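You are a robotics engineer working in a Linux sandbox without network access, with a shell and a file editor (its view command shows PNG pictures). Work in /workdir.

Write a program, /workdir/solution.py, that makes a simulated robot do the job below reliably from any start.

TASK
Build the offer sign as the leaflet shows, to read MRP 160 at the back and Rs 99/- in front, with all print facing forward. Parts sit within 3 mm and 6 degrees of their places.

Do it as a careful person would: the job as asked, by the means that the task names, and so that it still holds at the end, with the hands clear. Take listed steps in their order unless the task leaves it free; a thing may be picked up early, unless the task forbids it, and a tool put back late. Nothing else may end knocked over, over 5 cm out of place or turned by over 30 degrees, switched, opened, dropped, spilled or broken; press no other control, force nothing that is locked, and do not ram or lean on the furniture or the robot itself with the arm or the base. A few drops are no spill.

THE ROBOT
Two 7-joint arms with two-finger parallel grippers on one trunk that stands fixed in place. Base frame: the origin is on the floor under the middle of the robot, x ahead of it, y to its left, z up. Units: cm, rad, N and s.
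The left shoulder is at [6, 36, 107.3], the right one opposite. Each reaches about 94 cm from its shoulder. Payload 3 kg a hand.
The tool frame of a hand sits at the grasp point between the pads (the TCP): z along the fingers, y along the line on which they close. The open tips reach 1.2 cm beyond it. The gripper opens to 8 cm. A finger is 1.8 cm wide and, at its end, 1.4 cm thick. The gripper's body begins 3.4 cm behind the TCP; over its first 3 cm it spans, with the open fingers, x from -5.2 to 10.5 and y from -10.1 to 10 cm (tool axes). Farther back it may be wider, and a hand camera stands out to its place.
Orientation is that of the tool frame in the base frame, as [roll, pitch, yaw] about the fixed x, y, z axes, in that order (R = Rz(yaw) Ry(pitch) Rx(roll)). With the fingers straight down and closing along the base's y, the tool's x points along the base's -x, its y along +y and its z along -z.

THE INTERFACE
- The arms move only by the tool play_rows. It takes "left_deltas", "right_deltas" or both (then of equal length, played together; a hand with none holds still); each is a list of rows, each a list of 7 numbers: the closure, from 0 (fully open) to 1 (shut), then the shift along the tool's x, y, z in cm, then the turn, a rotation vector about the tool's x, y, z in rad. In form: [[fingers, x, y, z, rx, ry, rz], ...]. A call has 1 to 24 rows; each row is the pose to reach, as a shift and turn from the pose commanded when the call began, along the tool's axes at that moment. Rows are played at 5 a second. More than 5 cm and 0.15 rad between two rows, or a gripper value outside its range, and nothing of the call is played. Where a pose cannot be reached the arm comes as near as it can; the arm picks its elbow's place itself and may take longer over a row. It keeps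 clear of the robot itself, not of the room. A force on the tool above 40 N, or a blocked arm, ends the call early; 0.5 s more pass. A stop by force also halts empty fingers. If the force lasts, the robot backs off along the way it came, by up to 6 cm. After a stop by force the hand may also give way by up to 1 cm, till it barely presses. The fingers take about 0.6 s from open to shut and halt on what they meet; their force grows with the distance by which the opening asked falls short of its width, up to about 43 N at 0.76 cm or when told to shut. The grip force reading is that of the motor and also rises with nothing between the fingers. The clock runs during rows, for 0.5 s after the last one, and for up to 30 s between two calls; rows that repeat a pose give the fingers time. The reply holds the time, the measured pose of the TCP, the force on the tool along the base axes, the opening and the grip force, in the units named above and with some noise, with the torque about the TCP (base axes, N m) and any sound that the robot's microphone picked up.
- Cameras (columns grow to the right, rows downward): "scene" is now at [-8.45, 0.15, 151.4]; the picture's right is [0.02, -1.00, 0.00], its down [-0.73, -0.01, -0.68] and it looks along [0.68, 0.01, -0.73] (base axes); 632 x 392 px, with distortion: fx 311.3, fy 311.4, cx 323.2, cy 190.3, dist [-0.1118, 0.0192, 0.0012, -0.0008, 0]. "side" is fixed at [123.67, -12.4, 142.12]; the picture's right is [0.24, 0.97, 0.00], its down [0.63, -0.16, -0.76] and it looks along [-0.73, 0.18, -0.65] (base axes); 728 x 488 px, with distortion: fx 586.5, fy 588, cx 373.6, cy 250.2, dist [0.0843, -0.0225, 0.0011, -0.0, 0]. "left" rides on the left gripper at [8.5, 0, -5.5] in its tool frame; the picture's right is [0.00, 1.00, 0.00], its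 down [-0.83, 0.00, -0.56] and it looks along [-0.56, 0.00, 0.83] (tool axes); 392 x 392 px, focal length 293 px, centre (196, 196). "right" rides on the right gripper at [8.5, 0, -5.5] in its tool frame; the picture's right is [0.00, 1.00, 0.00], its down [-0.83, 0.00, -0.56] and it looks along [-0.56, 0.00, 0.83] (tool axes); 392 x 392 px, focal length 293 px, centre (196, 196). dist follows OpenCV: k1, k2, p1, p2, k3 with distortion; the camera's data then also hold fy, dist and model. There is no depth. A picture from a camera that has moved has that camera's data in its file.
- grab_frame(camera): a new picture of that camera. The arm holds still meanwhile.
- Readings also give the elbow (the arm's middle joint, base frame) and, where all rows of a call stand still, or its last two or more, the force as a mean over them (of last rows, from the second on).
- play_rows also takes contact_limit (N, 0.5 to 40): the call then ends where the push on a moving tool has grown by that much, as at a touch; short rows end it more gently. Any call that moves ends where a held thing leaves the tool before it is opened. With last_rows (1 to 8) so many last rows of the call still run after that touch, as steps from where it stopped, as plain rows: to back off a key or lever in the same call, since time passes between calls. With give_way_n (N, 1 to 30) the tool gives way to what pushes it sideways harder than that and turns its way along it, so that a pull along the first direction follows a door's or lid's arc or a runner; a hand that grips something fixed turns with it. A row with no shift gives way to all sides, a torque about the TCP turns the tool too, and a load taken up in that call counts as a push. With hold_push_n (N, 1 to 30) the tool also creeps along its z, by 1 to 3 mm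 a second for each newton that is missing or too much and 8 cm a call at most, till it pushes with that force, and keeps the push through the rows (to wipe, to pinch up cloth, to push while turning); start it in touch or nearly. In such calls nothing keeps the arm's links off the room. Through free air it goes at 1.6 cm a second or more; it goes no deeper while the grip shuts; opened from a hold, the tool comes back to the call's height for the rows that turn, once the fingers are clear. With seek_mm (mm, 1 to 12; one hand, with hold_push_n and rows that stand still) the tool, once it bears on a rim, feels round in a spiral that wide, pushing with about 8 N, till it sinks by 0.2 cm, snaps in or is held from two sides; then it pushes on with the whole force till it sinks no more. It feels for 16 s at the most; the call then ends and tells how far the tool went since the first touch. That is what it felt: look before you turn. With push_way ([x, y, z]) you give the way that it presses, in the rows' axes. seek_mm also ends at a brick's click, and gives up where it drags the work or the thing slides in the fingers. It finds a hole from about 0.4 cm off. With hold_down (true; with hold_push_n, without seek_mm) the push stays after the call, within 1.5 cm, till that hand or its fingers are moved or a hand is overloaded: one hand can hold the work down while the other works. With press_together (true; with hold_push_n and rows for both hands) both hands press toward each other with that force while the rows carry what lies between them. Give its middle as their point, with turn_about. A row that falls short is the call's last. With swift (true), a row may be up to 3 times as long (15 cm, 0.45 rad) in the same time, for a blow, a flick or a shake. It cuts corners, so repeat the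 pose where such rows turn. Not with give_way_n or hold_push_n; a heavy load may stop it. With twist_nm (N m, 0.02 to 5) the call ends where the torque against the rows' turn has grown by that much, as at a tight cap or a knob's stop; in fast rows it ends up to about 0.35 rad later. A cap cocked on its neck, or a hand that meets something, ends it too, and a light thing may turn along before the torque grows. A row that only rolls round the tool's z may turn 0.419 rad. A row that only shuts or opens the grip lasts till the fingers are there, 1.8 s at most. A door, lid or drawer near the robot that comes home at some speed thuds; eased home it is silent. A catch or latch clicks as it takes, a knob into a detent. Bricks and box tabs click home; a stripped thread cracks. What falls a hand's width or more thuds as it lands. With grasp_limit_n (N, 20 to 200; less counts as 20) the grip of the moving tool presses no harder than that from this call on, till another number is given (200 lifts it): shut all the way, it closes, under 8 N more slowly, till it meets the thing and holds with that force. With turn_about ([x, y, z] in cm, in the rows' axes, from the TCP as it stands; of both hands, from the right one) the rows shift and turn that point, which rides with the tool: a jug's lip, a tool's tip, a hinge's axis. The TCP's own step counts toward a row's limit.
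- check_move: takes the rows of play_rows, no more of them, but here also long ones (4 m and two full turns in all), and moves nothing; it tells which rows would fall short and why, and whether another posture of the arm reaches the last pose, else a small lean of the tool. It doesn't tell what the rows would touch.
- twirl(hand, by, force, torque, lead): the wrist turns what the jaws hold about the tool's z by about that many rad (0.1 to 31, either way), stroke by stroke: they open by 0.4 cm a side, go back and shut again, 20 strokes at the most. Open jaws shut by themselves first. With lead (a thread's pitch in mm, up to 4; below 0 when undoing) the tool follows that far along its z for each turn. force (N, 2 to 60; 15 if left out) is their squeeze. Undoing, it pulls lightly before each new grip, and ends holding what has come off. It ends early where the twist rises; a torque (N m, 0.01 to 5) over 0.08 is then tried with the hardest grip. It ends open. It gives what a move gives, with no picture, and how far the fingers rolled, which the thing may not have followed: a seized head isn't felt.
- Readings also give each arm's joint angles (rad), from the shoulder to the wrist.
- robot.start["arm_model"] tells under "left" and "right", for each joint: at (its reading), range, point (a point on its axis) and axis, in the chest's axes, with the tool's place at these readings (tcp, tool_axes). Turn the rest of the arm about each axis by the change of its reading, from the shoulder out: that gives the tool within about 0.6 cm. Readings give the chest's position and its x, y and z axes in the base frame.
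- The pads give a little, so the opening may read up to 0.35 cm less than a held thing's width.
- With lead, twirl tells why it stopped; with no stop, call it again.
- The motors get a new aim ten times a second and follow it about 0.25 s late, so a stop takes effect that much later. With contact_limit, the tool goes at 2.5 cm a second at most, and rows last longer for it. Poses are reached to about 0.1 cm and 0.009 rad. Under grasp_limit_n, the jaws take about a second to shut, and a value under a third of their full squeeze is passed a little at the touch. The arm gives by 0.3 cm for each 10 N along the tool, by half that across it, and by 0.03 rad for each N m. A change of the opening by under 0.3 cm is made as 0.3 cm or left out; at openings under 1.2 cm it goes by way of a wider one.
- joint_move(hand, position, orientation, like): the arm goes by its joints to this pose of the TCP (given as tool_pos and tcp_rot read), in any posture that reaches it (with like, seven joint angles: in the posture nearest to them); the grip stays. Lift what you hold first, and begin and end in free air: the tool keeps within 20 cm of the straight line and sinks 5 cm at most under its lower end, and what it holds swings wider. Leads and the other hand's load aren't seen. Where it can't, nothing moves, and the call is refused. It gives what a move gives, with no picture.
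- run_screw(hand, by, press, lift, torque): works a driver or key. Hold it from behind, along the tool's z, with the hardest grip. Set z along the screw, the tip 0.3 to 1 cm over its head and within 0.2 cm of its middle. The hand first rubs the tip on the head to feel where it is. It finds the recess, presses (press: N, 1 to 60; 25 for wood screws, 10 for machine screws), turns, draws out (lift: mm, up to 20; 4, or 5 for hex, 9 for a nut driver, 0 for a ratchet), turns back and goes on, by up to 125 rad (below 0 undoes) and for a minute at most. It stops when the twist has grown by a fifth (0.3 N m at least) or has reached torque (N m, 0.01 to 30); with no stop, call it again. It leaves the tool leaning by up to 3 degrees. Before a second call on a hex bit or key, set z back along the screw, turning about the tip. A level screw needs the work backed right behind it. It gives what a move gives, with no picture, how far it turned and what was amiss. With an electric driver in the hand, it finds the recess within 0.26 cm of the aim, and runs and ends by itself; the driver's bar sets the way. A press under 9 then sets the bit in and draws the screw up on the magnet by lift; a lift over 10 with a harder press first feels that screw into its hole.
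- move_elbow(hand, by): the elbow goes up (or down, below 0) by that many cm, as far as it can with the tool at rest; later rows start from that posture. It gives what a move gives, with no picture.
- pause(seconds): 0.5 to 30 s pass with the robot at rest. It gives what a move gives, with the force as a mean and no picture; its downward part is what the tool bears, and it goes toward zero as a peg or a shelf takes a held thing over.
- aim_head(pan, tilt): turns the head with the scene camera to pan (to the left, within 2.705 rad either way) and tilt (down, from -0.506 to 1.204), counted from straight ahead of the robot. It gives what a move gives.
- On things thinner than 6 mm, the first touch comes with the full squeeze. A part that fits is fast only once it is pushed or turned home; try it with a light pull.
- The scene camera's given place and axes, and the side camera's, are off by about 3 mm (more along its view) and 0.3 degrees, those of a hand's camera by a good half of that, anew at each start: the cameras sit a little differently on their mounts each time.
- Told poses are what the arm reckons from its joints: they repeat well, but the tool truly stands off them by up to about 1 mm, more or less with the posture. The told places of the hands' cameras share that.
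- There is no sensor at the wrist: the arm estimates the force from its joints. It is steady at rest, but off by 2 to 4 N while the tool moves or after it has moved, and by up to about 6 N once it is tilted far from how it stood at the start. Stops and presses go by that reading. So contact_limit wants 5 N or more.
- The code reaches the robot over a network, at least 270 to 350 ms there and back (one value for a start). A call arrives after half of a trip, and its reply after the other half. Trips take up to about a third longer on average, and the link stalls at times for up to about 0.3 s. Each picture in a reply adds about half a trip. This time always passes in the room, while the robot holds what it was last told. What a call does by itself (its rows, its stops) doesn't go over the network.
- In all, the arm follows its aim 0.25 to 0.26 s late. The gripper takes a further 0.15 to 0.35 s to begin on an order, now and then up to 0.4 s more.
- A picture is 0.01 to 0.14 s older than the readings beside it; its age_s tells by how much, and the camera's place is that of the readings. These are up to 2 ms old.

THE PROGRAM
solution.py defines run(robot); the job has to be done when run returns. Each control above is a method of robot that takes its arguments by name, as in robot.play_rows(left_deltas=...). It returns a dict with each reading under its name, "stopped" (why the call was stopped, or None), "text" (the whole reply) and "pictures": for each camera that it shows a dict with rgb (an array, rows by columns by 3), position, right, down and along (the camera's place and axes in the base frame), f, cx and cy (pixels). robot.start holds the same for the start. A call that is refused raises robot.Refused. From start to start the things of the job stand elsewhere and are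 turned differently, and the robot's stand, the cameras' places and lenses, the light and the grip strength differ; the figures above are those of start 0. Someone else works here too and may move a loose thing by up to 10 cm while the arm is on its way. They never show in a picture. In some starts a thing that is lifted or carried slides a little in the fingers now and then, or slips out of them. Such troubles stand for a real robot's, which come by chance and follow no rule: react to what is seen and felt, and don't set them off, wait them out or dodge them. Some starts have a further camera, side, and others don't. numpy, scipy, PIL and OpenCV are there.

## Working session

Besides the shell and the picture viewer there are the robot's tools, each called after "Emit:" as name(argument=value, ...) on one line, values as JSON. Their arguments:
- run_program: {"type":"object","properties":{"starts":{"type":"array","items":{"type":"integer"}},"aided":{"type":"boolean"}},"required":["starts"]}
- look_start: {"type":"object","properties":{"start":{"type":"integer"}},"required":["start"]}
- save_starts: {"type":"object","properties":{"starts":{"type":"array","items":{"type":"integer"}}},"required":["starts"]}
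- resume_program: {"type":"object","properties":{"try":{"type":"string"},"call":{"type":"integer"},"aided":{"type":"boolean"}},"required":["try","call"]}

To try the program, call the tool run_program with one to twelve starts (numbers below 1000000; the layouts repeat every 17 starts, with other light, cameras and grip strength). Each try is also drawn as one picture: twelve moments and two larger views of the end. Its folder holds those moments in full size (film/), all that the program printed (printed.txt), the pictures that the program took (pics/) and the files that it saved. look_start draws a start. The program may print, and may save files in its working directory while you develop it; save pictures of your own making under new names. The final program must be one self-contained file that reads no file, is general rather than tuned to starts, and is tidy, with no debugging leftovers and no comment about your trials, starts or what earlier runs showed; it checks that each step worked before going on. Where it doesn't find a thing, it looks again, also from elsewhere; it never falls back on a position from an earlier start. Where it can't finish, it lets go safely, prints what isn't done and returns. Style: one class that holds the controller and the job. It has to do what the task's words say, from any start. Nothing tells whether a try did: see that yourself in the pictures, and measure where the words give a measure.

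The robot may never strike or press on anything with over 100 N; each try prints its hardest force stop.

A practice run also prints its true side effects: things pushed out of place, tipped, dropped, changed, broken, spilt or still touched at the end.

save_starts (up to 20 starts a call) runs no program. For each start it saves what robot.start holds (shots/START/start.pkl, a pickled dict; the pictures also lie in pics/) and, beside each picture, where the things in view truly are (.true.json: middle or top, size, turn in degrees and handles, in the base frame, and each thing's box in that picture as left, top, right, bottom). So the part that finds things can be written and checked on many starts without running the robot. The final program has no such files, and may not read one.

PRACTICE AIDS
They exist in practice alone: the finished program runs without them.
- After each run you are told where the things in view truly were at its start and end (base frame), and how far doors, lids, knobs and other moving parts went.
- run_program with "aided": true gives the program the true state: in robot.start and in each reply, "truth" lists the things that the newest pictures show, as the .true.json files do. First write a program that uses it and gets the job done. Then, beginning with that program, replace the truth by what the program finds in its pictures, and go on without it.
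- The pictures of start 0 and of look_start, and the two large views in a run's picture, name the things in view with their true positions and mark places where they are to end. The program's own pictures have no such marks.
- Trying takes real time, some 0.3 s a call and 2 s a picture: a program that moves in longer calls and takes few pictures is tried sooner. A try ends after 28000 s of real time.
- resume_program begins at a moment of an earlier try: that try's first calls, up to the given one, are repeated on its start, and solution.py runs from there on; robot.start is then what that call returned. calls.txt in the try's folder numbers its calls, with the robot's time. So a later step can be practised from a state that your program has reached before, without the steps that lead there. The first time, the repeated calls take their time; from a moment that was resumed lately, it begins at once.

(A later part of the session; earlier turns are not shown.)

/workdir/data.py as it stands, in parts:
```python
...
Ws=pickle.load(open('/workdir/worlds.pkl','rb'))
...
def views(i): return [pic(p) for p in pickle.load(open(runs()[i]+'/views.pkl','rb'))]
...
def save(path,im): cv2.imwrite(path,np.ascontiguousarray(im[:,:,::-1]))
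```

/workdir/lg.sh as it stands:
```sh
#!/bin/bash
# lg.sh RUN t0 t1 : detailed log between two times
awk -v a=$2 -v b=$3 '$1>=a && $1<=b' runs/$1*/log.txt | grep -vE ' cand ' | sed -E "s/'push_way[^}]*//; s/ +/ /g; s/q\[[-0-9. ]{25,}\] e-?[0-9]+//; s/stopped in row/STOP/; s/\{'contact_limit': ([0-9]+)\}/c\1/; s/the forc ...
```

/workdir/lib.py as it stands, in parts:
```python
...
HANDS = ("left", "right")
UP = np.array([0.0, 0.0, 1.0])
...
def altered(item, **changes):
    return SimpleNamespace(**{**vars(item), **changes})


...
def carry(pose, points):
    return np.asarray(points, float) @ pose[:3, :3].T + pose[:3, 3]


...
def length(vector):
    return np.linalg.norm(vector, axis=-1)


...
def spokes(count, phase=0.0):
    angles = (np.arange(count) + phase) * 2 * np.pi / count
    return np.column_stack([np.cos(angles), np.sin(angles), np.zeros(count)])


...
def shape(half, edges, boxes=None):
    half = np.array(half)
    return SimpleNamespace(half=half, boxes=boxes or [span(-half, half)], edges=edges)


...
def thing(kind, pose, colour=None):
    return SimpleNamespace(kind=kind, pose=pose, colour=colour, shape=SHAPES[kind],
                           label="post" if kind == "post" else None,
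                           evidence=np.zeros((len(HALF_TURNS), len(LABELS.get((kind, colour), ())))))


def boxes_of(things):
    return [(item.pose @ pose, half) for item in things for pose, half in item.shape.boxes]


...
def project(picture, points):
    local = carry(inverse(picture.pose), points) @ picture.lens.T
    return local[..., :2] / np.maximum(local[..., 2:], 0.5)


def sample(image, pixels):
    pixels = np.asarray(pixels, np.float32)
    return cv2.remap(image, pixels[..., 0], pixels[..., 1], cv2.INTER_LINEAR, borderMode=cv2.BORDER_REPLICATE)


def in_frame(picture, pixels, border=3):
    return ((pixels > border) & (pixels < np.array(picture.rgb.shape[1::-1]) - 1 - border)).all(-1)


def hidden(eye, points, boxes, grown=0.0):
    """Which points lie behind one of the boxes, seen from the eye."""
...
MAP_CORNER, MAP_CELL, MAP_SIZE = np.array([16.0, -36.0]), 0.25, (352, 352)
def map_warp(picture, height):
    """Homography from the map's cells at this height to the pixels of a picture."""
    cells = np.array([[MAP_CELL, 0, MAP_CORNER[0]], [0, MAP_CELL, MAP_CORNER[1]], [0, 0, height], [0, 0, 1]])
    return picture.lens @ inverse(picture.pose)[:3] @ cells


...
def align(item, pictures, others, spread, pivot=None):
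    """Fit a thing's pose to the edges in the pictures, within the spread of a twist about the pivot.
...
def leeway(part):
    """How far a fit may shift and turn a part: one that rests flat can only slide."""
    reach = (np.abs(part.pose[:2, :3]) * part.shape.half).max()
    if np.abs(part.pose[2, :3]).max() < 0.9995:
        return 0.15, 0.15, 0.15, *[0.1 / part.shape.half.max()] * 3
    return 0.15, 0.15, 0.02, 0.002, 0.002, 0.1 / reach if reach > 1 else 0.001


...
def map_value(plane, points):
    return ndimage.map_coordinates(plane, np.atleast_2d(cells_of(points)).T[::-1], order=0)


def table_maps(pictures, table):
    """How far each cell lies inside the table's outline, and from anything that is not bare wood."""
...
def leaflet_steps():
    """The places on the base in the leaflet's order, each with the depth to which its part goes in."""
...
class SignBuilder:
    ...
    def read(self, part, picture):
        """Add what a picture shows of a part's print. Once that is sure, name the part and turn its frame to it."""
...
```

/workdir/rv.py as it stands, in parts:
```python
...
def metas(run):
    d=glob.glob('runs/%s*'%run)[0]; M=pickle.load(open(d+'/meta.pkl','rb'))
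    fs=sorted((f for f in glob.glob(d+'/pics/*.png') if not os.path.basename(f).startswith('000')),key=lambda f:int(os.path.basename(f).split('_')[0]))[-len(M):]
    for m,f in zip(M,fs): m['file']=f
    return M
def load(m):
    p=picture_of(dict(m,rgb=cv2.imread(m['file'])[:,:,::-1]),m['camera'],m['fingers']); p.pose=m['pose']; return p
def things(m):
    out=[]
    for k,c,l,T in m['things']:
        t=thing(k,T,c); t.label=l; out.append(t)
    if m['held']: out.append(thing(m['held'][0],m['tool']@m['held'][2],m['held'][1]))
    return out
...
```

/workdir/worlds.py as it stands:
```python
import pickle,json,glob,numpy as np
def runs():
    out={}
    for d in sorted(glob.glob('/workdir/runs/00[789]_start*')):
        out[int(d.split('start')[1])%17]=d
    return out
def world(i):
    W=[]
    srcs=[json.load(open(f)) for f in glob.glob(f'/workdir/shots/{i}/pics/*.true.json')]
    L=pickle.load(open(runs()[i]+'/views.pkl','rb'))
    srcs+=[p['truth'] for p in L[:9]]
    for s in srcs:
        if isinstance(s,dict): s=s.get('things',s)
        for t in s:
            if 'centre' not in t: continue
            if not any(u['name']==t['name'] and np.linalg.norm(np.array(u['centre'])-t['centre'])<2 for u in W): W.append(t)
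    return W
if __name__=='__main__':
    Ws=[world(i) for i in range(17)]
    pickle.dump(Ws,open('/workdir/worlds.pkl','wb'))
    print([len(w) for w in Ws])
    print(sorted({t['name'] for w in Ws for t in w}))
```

View /workdir/runs/020_start42/film.png

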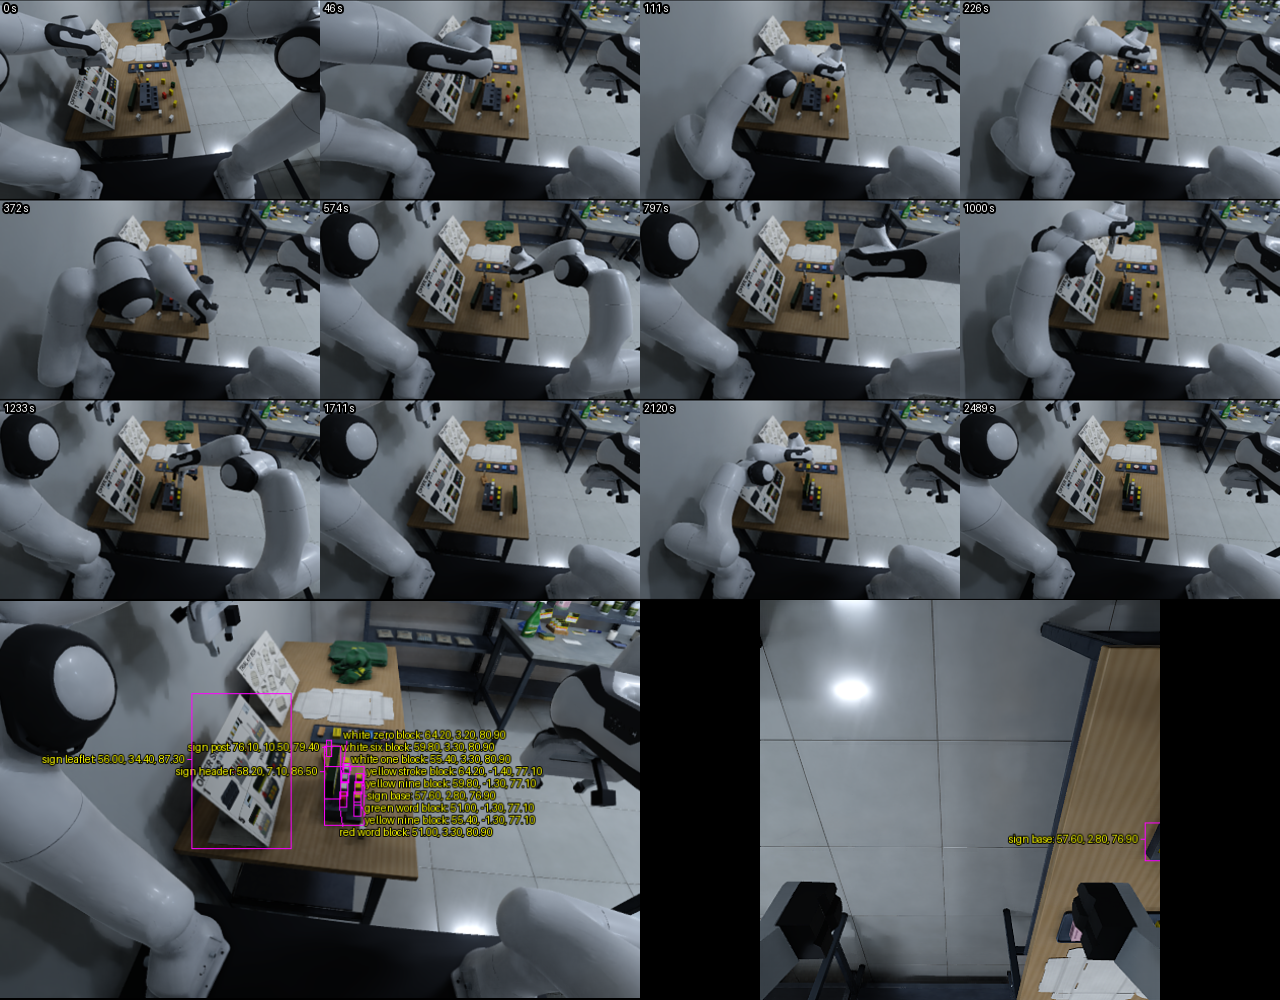

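```bash
cd /workdir && ./lg.sh 020_start42 1000 1007 130 | grep -v ' pic' | grep -vE '^[0-9. ]+ [lr] ' ; ./lg.sh 020_start42 1195 1242 140 | grep -v ' pic'; cat data.py rv.py
```

```text
1006.4 sits MRP q[0.93] moved [0.04 0.04 0.03][0.4 0.2 0.1] err [0.04 0.02 0.05] yaw -0.1 tilt 0.5/0
1006.4 sits 1 q[0.90] moved [0.02 0.04 0.06][0.0 0.3 -0.1] err [0.13 0.01 0.08] yaw -0.3 tilt 0.3/0
1006.4 sits 6 q[0.91] moved [-0.02 0.07 0.06][0.1 0.1 -0.3] err [0.09 0.02 0.08] yaw -0.5 tilt 0.1/0
1006.4 sits 0 q[0.93] moved [0.05 0.06 0.05][0.3 0.4 -0.0] err [0.06 -0.00 0.07] yaw -0.2 tilt 0.4/0
1006.4 sits post q[0.90] moved [-0.00 0.01 0.01][0.1 0.0 0.0] err [0.12 -0.02 0.11] yaw 0.3 tilt 0.1/0
1006.4 sits post q[0.94] moved [-0.00 0.01 0.01][0.0 0.2 0.0] err [0.08 -0.02 0.11] yaw 0.3 tilt 0.2/0
1006.4 sits post q[0.49] moved [-0.04 0.05 0.50][-0.5 -0.7 0.0] err [-20.93 -1.87 2.77] yaw 71.8 tilt 0.8/0
1006.4 sits post q[0.50] moved [-0.02 -0.02 0.14][0.4 -0.2 -0.0] err [-6.91 -1.99 2.41] yaw 71.8 tilt 0.4/0
1006.4 SURVEY table 74.02 left[-0.11 0.04 0.14][0.0 -0.0 0.1] right[0.07 0.12 0.05][-0.1 -0.1 -0.0]
1006.4 base None [57.7 2.8 76.9] err [0.10 0.01 0.02] yaw -0.2 tilt 0.0/0
1006.4 leaflet None [55.9 34.4 87.3] err [-0.09 -0.01 -0.03] yaw 0.0 tilt 0.0/0
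1006.4 holder None [74.0 9.7 75.5] err [0.10 0.02 0.05] yaw -179.7 tilt 0.0/0
1006.4 block red MRP [51.1 3.3 80.9] err [0.01 -0.02 0.02] yaw -0.2 tilt 0.0/0
1006.4 block white 1 [55.5 3.3 80.9] err [0.11 -0.04 0.02] yaw -0.2 tilt 0.0/0
1006.4 block white 6 [59.9 3.3 80.9] err [0.11 -0.05 0.02] yaw -0.2 tilt 0.0/0
1006.4 block white 0 [64.3 3.2 80.9] err [0.01 -0.06 0.02] yaw -0.2 tilt 0.0/0
1006.4 header green BLEACH [57.7 13.5 77.1] err [0.15 0.07 0.03] yaw -0.6 tilt 0.1/0
1006.4 block white 8 [43.3 -3.5 76.3] err [0.09 -0.02 0.04] yaw -0.7 tilt 0.0/0
1006.4 block yellow /- [60.1 -12.3 76.3] err [0.04 -0.03 0.05] yaw 0.5 tilt 0.0/0
1006.4 block yellow 9 [71.5 -7.9 76.3] err [0.10 -0.04 0.05] yaw -0.0 tilt 0.0/0
1006.4 block yellow 5 [72.6 3.5 76.3] err [0.08 -0.02 0.05] yaw 0.0 tilt 0.0/0
1006.4 block yellow 9 [49.8 -13.6 76.3] err [0.01 0.02 0.04] yaw 0.5 tilt 0.0/0
1006.4 post grey post [71.7 9.0 79.4] err [0.12 -0.04 0.10] yaw -179.7 tilt 0.0/0
1006.4 post grey post [76.3 10.5 79.4] err [0.08 -0.03 0.10] yaw -179.7 tilt 0.0/0
1006.4 post grey post [64.7 7.0 81.6] err [-6.88 -1.97 2.27] yaw 71.8 tilt 0.0/0
1006.4 block green Rs [73.1 -15.0 75.4] err [0.06 -0.01 0.04] yaw -135.1 tilt 90.0/90
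1006.4 ODD block green Rs [73.1 -15.0 75.4] up[1.00 0.00 -0.00] err [0.06 -0.01 0.04] yaw -135.1 tilt 90.0/90
1006.4 block yellow None [91.6 8.6 75.6] err [19.12 5.11 -0.74] yaw 94.6 tilt 86.7/0
1006.4 ODD block yellow None [91.6 8.6 75.6] up[0.16 0.99 0.06] err [19.12 5.11 -0.74] yaw 94.6 tilt 86.7/0
1006.4 TRUE green word block [73.0, -15.0, 75.4] 90
1006.4 MOVE Rs right to table [78.0 -12.0 75.4] w1.80 cost 17.9 lean 0->0
1195.7 l 3 [59.80 -1.45 79.69] o2.22 g0 F[0 2 -1]  
1197.7 l 6 [59.80 -1.44 85.67] o2.22 g0 F[0 -1 -3]  
1197.7 base q[0.88] moved [0.02 0.03 0.03][-0.0 0.0 0.0] err [0.13 0.05 0.05] yaw 0.0 tilt 0.0/0
1197.7 sits 9 q[1.00] moved [-0.00 0.09 -0.00][-0.3 0.1 0.0] err [0.13 -0.01 0.05] yaw 0.0 tilt 0.3/0
1197.7 MOVE /- right to slot w3.64 cost 8.2 lean 20->20
1209.6 l 7 [60.28 15.46 104.47] o2.22 g0 F[0 0 -2]  
1211.8 l 7 [61.02 35.01 124.04] o2.22 g0 F[-1 1 -2]  
1214.8 r 10 [46.98 -26.15 98.24] o5.00 g0 F[-0 1 1]  
1217.6 r 10 [60.15 -12.36 84.56] o5.00 g0 F[-0 -0 -3]  
1217.6 confirm /- q[0.97] moved [0.11 0.01 -0.00][0.0 0.0 -1.6] err [0.15 -0.02 0.05] yaw -1.1 tilt 0.0/0
1220.5 r 4 c8 [60.23 -12.43 80.54] o5.00 g0 F[-1 1 -0]  
1220.5 confirm /- q[0.90] moved [-0.03 0.01 -0.01][0.0 0.0 0.0] err [0.12 -0.01 0.04] yaw -1.1 tilt 0.0/0
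1222.6 r 2 c8 [60.26 -12.41 78.60] o5.00 g0 F[-1 0 -1]  
1222.6 confirm /- q[0.95] moved [0.00 0.01 0.01][0.0 0.0 0.2] err [0.13 -0.00 0.04] yaw -0.9 tilt 0.0/0
1225.1 r 3 [60.33 -12.36 78.88] o2.90 g30 F[-1 -1 5]  
1226.3 r 2 [60.24 -12.40 79.92] o2.90 g30 F[-0 0 -3]  
1226.3 hold /- q[0.46 0.98 0.87] moved [0.37 0.24 -0.26][7.7 -11.5 0.3] err [0.20 0.01 0.13] yaw 0.2 tilt 6.0/6
1226.3 MOVE /- right to slot w3.00 cost 2.2 lean 14->14
1229.2 r 6 [62.33 -6.96 88.93] o2.89 g29 F[-1 -1 -0]  
1231.0 r 5 [64.49 -1.40 82.93] o2.89 g30 F[-0 1 -1]  
1231.0 hold /- q[1.00] moved [-0.02 -0.04 -0.03][-0.3 0.0 0.0] err [0.10 -0.13 0.09] yaw 0.0 tilt 0.3/0
1231.0 base q[0.85] moved [-0.01 -0.09 0.02][-0.0 0.0 0.0] err [0.12 -0.04 0.04] yaw 0.1 tilt 0.0/0
1233.0 r 2 c10 [64.40 -1.52 81.24] o2.89 g30 F[-0 1 -2]  
1233.0 hold /- q[0.97] moved [-0.01 -0.01 -0.01][-0.1 0.0 0.0] err [0.12 -0.13 0.12] yaw 0.0 tilt 0.1/0
1233.0 base q[0.81] moved [-0.03 -0.09 0.00][-0.0 0.0 -0.1] err [0.11 -0.05 0.02] yaw -0.1 tilt 0.0/0
1234.5 r 1 c10 [64.43 -1.63 81.26] o2.89 g29 F[0 1 -2]  
1236.3 r 5 c10 [64.41 -1.61 80.03] o2.89 g30 F[0 0 -1]  
1236.3 inserted [0.03 -0.01 0.49] [0.50]
1238.1 r 3 [64.41 -1.61 80.03] o3.38 g0 F[0 0 -1]  
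1240.3 r 6 [64.39 -1.62 86.05] o3.38 g0 F[-2 1 -2]  
1240.3 base q[0.84] moved [-0.04 -0.11 -0.01][-0.0 0.0 -0.2] err [0.09 -0.06 0.01] yaw -0.1 tilt 0.0/0
1240.3 sits /- q[1.00] moved [0.05 0.02 0.13][0.0 0.1 0.0] err [0.12 -0.11 0.14] yaw -0.1 tilt 0.1/0
1240.3 MOVE post right to slot w1.20 cost 0.7 lean 0->0
import pickle
from lib import *
from worlds import runs
np.set_printoptions(precision=2,suppress=True,linewidth=200)
Ws=pickle.load(open('/workdir/worlds.pkl','rb'))
def toolpose(st,h):
    T=frame(st[h+'_tool_pos']); T[:3,:3]=Rotation.from_euler('xyz',st[h+'_tcp_rot']).as_matrix(); return T
def pic(p):
    h=p['camera']; f=[]
    if h in HANDS: T=toolpose(p['state'],h); f=[(T@a,b) for a,b in finger_boxes(p['state'][h+'_opening'])]
    q=picture_of(p,h,f); q.raw=p; return q
def views(i): return [pic(p) for p in pickle.load(open(runs()[i]+'/views.pkl','rb'))]
def tpose(t): return upright(*t['centre'],np.radians(t['yaw']))
def truth(i,name): return [t for t in Ws[i] if name in t['name']]
def draw(p,things,k=2,flip=True):
    im=cv2.resize((255*(np.clip(p.rgb,0,255)/255)**.7).astype(np.uint8),None,fx=k,fy=k,interpolation=cv2.INTER_CUBIC)
    for it in things:
        if it.shape.edges is None:
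            for T,h in boxes_of([it]):
                c=(project(p,carry(T,CORNERS*h))+.5)*k
                for a in range(8):
                    for b in (1,2,4):
                        if not a&b: cv2.line(im,tuple(c[a].astype(int)),tuple(c[a|b].astype(int)),(255,0,255),1)
            continue
        _,px,_,w=outline(it,p,boxes_of(o for o in things if o is not it))
        for (u,v),x in zip((px+.5)*k-.5,w): cv2.circle(im,(int(round(u*4)),int(round(v*4))),3,(0,255,255) if x==1 else (255,0,255),-1,cv2.LINE_AA,2)
    return im[::-1,::-1].copy() if flip and p.camera in HANDS else im
def save(path,im): cv2.imwrite(path,np.ascontiguousarray(im[:,:,::-1]))
# rv.py RUN idx... : view pictures of a run with the model overlaid ; load(run,i)
from data import *
import sys,glob,os
def metas(run):
    d=glob.glob('runs/%s*'%run)[0]; M=pickle.load(open(d+'/meta.pkl','rb'))
    fs=sorted((f for f in glob.glob(d+'/pics/*.png') if not os.path.basename(f).startswith('000')),key=lambda f:int(os.path.basename(f).split('_')[0]))[-len(M):]
    for m,f in zip(M,fs): m['file']=f
    return M
def load(m):
    p=picture_of(dict(m,rgb=cv2.imread(m['file'])[:,:,::-1]),m['camera'],m['fingers']); p.pose=m['pose']; return p
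def things(m):
    out=[]
    for k,c,l,T in m['things']:
        t=thing(k,T,c); t.label=l; out.append(t)
    if m['held']: out.append(thing(m['held'][0],m['tool']@m['held'][2],m['held'][1]))
    return out
if __name__=='__main__':
    M=metas(sys.argv[1]); ims=[]
    for a in sys.argv[2:]:
        m=M[int(a.rstrip('n'))]; ims.append(cv2.resize(draw(load(m),[] if a.endswith('n') else [t for t in things(m) if t.kind!='leaflet'],2),(520,520),interpolation=cv2.INTER_AREA))
    n=min(3,len(ims)) if len(ims)!=4 else 2
    while len(ims)%n: ims.append(ims[0]*0)
    save('v/a.png',np.vstack([np.hstack(ims[i:i+n]) for i in range(0,len(ims),n)]))
def builder(run,k,start):
    M=metas(run); m=M[k]; st=pickle.load(open(f'shots/{start%17}/start.pkl','rb')); B=SignBuilder(SimpleNamespace(start=st)); B.state=dict(st); B.table=74.0
    B.inside,B.bare=table_maps([load(x) for x in M[:12]],74.0)
    for kd,c,l,T in m['things']:
        t=thing(kd,T,c); t.label=l
        if kd in('base','leaflet','holder'): setattr(B,kd,t)
        else: B.parts.append(t)
    for s in B.slots:
        for p in B.parts:
            if length((B.base.pose@s.pose)[:3,3]-p.pose[:3,3])<.4: s.part=p
    B.hand=m['camera']; B.aims[B.hand]=m['tool']
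    return B,m
```

```bash
cd /workdir && ls runs | tr '\n' ' ' && du -sh runs && df -h /workdir | tail -1 && cat > t14.py <<'EOF'
# quality and fill of true and false hypotheses in survey pictures
from rv import *
def filled(part, pictures, others):
    points = carry(part.pose, np.array(list(itertools.product((-0.5, 0.5), (-0.5, 0.5), np.linspace(-0.85, 0.85, 8)))) * part.shape.half * (0.7 if part.kind=='post' else 1,)*1)
    shown = seen = 0.0
    for picture in pictures:
        pixels = project(picture, points)
        keep = in_frame(picture, pixels) & ~hidden(picture.pose[:3, 3], points, others + picture.fingers, 0.15)
        shown += (sample(picture.masks[part.colour], pixels[None])[0] * keep).sum(); seen += keep.sum()
    return shown / max(seen, 20), seen
import re
out={}
for run in sys.argv[1:]:
    M=metas(run); log=open(glob.glob('runs/%s*'%run)[0]+'/log.txt').read().split('\n')
    # surveys: runs of pictures taken from high up
    hi=[i for i,m in enumerate(M) if m['camera'] in HANDS and m['pose'][2,3]>104.5 and abs(m['pose'][2,2]+np.sin(np.radians(65)))<.01]
    groups=[g for g in np.split(np.array(hi),np.nonzero(np.diff(hi)>1)[0]+1) if len(g)>=8]
    first=None
    for g in groups[:5]:
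        if g[-1]+1>=len(M): continue
        P=[load(M[i]) for i in g[:11]]; m=M[g[-1]+1]; m=dict(m,held=None); T=things(m); base=T[0]
        truth={}
        tr=[t for i in g for t in M[i]['truth']]
        def real(p): return any(length(np.array(t['centre'])-p.pose[:3,3])<.45 and t['tilt']<5 and (p.kind in t['name']) and 'holder' not in t['name'] for t in tr)
        if first is None: first=[t for t in T if t.colour]; continue
        cands=[('loose' if t.pose[2,3]<77.3 and length(t.pose[:2,3]-base.pose[:2,3])>9 else 'seated',t) for t in T if t.colour and t.pose[2,2]>.99]
        cands+=[('slot',thing(s.kind,base.pose@s.pose,s.colour)) for s in leaflet_steps()]+[('old',altered(t)) for t in first]
        for tag,c in cands:
            r=real(c)
            if tag in('slot','old') and r: continue
            others=boxes_of(t for t in T if length(t.pose[:3,3]-c.pose[:3,3])>.5)
            s=altered(c); q=align(s,P,others,leeway(c)); f,n=filled(s,P,others)
            out.setdefault((c.kind,c.colour,r),[]).append((q,f,n))
for k,v in sorted(out.items()):
    v=np.array(v); print(k,len(v),'q',np.percentile(v[:,0],[0,5,50,95,100]),'f',np.percentile(v[:,1],[0,5,50,95,100]),'n',v[:,2].min())
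EOF
python t14.py 020_start42 019_start40 019_start37 019_start35 2>&1 | tail -30
```

```text
002_start1 003_start2 004_start2 005_start2 006_start2 007_start17 007_start18 008_start19 008_start20 008_start21 008_start22 008_start23 008_start24 008_start25 008_start26 009_start27 009_start28 009_start29 009_start30 009_start31 009_start32 009_start33 010_start9 011_start9 012_start9 013_start9 014_start26 015_start17 015_start26 016_start9 017_start9 018_start34 018_start36 018_start38 018_start39 019_start35 019_start37 019_start40 020_start41 020_start42 020_start43 020_start44 867M	runs
/dev/vda        252G  2.3G   79G   3% /
('block', 'green', False) 17 q [0.01 0.02 0.12 0.43 0.44] f [0.   0.   0.   0.02 0.04] n 105.0
('block', 'green', True) 11 q [0.76 0.77 0.89 0.96 0.96] f [0.85 0.85 0.89 0.96 0.96] n 79.0
('block', 'red', False) 15 q [0.   0.   0.13 0.25 0.36] f [0.   0.   0.   0.02 0.05] n 94.0
('block', 'red', True) 14 q [0.82 0.83 0.89 0.92 0.92] f [0.87 0.89 0.94 0.97 1.  ] n 85.0
('block', 'white', False) 61 q [0.   0.   0.23 0.95 0.97] f [0.   0.   0.   0.88 0.89] n 120.0
('block', 'white', True) 46 q [0.84 0.87 0.92 0.95 0.96] f [0.63 0.65 0.77 0.86 0.94] n 76.0
('block', 'yellow', False) 67 q [0.   0.03 0.38 0.93 0.95] f [0. 0. 0. 1. 1.] n 11.0
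('block', 'yellow', True) 44 q [0.85 0.87 0.93 0.97 0.97] f [0.79 0.86 0.96 1.   1.  ] n 96.0
('header', 'green', False) 24 q [0.14 0.19 0.4  0.96 0.96] f [0.   0.   0.08 0.82 0.85] n 0.0
('header', 'green', True) 11 q [0.89 0.89 0.94 0.97 0.97] f [0.72 0.73 0.8  0.91 0.94] n 121.0
('post', 'grey', False) 48 q [0.11 0.13 0.43 0.81 0.82] f [0.15 0.19 0.68 0.81 0.84] n 79.0
('post', 'grey', True) 20 q [0.82 0.83 0.9  0.95 0.95] f [0.06 0.06 0.11 0.28 0.31] n 94.0
```

```bash
cd /workdir && cat > t15.py <<'EOF'
from rv import *
M=metas(sys.argv[1]); t0=float(sys.argv[2]); c=np.array(eval(sys.argv[3])); R=float(sys.argv[4]) if len(sys.argv)>4 else 7
ims=[]
for m in [m for m in M if m['t']>=t0 and m['camera'] in HANDS][:11]:
    p=load(m); px=project(p,c[None])[0]; d=length(c-p.pose[:3,3]); r=R*293/d
    if not in_frame(p,px[None])[0]: continue
    A=np.array([[130/r,0,130-px[0]*130/r],[0,130/r,130-px[1]*130/r]])
    im=cv2.warpAffine((255*(np.clip(p.rgb,0,255)/255)**.7).astype(np.uint8),A,(260,260),flags=cv2.INTER_CUBIC)[::-1,::-1]
    ims.append(im)
while len(ims)%4: ims.append(ims[0]*0)
save('v/a.png',np.vstack([np.hstack(ims[i:i+4]) for i in range(0,len(ims),4)][:2]))
EOF
python t15.py 020_start42 1690 "(73,9.7,79)" 10
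```

```text
(no output)
```

View /workdir/v/a.png

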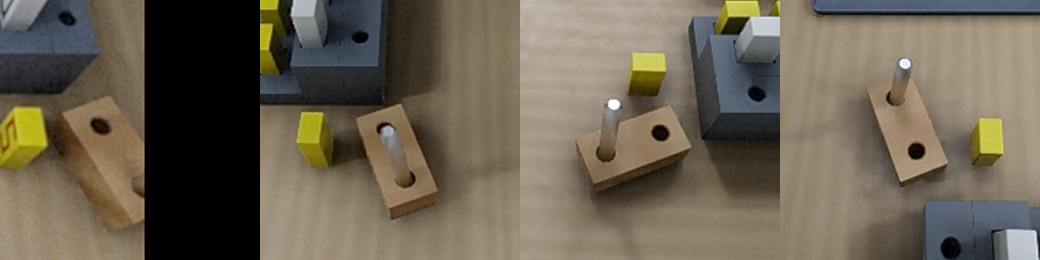

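```bash
cd /workdir && python - <<'EOF'
s=open('t14.py').read()
s=s.replace("    shown = seen = 0.0\n","    if part.kind=='post': points=carry(part.pose,np.vstack([0.15*spokes(8)+4.75*UP]))\n    shown = seen = 0.0\n").replace("picture.masks[part.colour]","picture.masks['white' if part.kind=='post' else part.colour]")
s=s.replace("t['tilt']<5","t['tilt']<7").replace("            if tag in('slot'","            if c.kind!='post' and c.label in ('5','8'): r=True\n            if tag in('slot'")
s=s.replace("            out.setdefault","            if (q>.55)!=r: print(run,tag,c.kind,c.colour,c.label,c.pose[:3,3],r,'q%.2f f%.2f'%(q,f),n)\n            out.setdefault")
open('t14.py','w').write(s)
EOF
python t14.py 020_start42 019_start40 019_start37 019_start35 2>&1 | tail -40
```

```text
019_start35 seated post grey post [69.27 15.6  79.85] False q0.79 f0.79 32.0
019_start35 slot block white None [48.68 -0.41 81.34] False q0.87 f0.89 168.0
019_start35 old header green BLEACH [34.65  9.62 77.55] False q0.90 f0.82 172.0
019_start35 old block yellow 9 [ 43.24 -11.42  76.76] False q0.95 f0.95 160.0
019_start35 old post grey post [64.53 14.92 79.81] False q0.77 f0.77 32.0
019_start35 old post grey post [69.28 15.61 79.81] False q0.80 f0.79 32.0
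019_start35 seated block white 0 [48.68 -0.4  81.34] False q0.89 f0.87 167.0
019_start35 seated header green BLEACH [34.73  9.59 77.62] False q0.96 f0.81 122.0
019_start35 seated post grey post [64.53 14.91 79.84] False q0.82 f0.69 24.0
019_start35 seated post grey post [69.28 15.58 79.84] False q0.66 f0.86 24.0
019_start35 slot block white None [48.68 -0.4  81.34] False q0.89 f0.87 167.0
019_start35 old header green BLEACH [34.65  9.62 77.55] False q0.94 f0.81 123.0
019_start35 old post grey post [64.53 14.92 79.81] False q0.82 f0.70 24.0
019_start35 old post grey post [69.28 15.61 79.81] False q0.64 f0.85 24.0
019_start35 seated block white 0 [48.68 -0.41 81.34] False q0.92 f0.88 226.0
019_start35 seated post grey post [64.52 14.89 79.86] False q0.81 f0.56 32.0
019_start35 seated post grey post [69.28 15.55 79.86] False q0.75 f0.81 40.0
019_start35 slot block white None [48.68 -0.41 81.34] False q0.92 f0.88 226.0
019_start35 old header green BLEACH [34.65  9.62 77.55] False q0.87 f0.77 195.0
019_start35 old post grey post [64.53 14.92 79.81] False q0.81 f0.59 32.0
019_start35 old post grey post [69.28 15.61 79.81] False q0.78 f0.82 40.0
019_start35 seated block white 0 [48.66 -0.4  81.34] False q0.87 f0.86 143.0
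019_start35 seated post grey post [64.52 14.91 79.84] False q0.80 f0.54 24.0
019_start35 seated post grey post [69.27 15.62 79.84] False q0.77 f0.67 24.0
019_start35 slot block white None [48.66 -0.4  81.34] False q0.87 f0.86 143.0
019_start35 old header green BLEACH [34.65  9.62 77.55] False q0.96 f0.80 121.0
019_start35 old post grey post [64.53 14.92 79.81] False q0.80 f0.55 24.0
019_start35 old post grey post [69.28 15.61 79.81] False q0.79 f0.67 24.0
('block', 'green', False) 17 q [0.01 0.02 0.12 0.43 0.44] f [0.   0.   0.   0.02 0.04] n 105.0
('block', 'green', True) 11 q [0.76 0.77 0.89 0.96 0.96] f [0.85 0.85 0.89 0.96 0.96] n 79.0
('block', 'red', False) 15 q [0.   0.   0.13 0.25 0.36] f [0.   0.   0.   0.02 0.05] n 94.0
('block', 'red', True) 14 q [0.82 0.83 0.89 0.92 0.92] f [0.87 0.89 0.94 0.97 1.  ] n 85.0
('block', 'white', False) 53 q [0.   0.   0.1  0.89 0.92] f [0.   0.   0.   0.88 0.89] n 120.0
('block', 'white', True) 50 q [0.84 0.87 0.92 0.95 0.97] f [0.63 0.65 0.76 0.86 0.94] n 76.0
('block', 'yellow', False) 59 q [0.   0.03 0.36 0.67 0.95] f [0.   0.   0.   0.96 1.  ] n 11.0
('block', 'yellow', True) 48 q [0.85 0.87 0.93 0.97 0.97] f [0.79 0.86 0.97 1.   1.  ] n 96.0
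('header', 'green', False) 24 q [0.14 0.19 0.4  0.96 0.96] f [0.   0.   0.08 0.82 0.85] n 0.0
('header', 'green', True) 11 q [0.89 0.89 0.94 0.97 0.97] f [0.72 0.73 0.8  0.91 0.94] n 121.0
('post', 'grey', False) 48 q [0.11 0.13 0.43 0.81 0.82] f [0.   0.   0.01 0.82 0.86] n 16.0
('post', 'grey', True) 20 q [0.82 0.83 0.9  0.95 0.95] f [0.75 0.78 1.   1.   1.  ] n 24.0
```

```bash
cd /workdir && cat > t16.py <<'EOF'
from rv import *
def test(tag,P,extra=()):
    inside,bare=table_maps(P,74.0); far=ndimage.distance_transform_edt(bare==0)*MAP_CELL
    return far
D=[]
for i in range(17):
    far=test(i,views(i)[:9])
    D+=[(map_value(far,t['centre'])[0],i,t['name']) for t in Ws[i] if 'block' in t['name'] or 'header' in t['name']]
print(sorted(D)[-6:])
for run,c in (('020_start42',(90.6,8.8)),('019_start40',(91,5))):
    M=metas(run); P=[load(m) for m in M[:12]]; far=test(run,P); print(run,map_value(far,c))
    for t in things(M[-1]):
        if t.colour and not t.label: print(t.colour,t.pose[:3,3],map_value(far,t.pose[:3,3]))
    if run[0:3]=='020':
        save('v/a.png',np.hstack([np.dstack([np.clip(far*50,0,255).astype(np.uint8)]*3),cv2.warpPerspective(np.clip(P[0].rgb*1.3,0,255).astype(np.uint8),map_warp(P[0],74.),MAP_SIZE,flags=cv2.INTER_LINEAR|cv2.WARP_INVERSE_MAP),cv2.warpPerspective(np.clip(P[11].rgb*1.3,0,255).astype(np.uint8),map_warp(P[11],74.),MAP_SIZE,flags=cv2.INTER_LINEAR|cv2.WARP_INVERSE_MAP)])[::-1])
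EOF
python t16.py
```

```text
[(np.float64(5.755432216610669), 8, 'cistern block'), (np.float64(6.0), 1, 'cistern block'), (np.float64(6.0), 6, 'cistern block'), (np.float64(6.0), 9, 'cistern block'), (np.float64(6.0), 13, 'cistern block'), (np.float64(6.128825336065631), 12, 'cistern block')]
020_start42 [4.25]
yellow [91.79  8.84 74.94] [5.25]
019_start40 [4.5]
yellow [91.8  13.91 76.02] [5.25]
```

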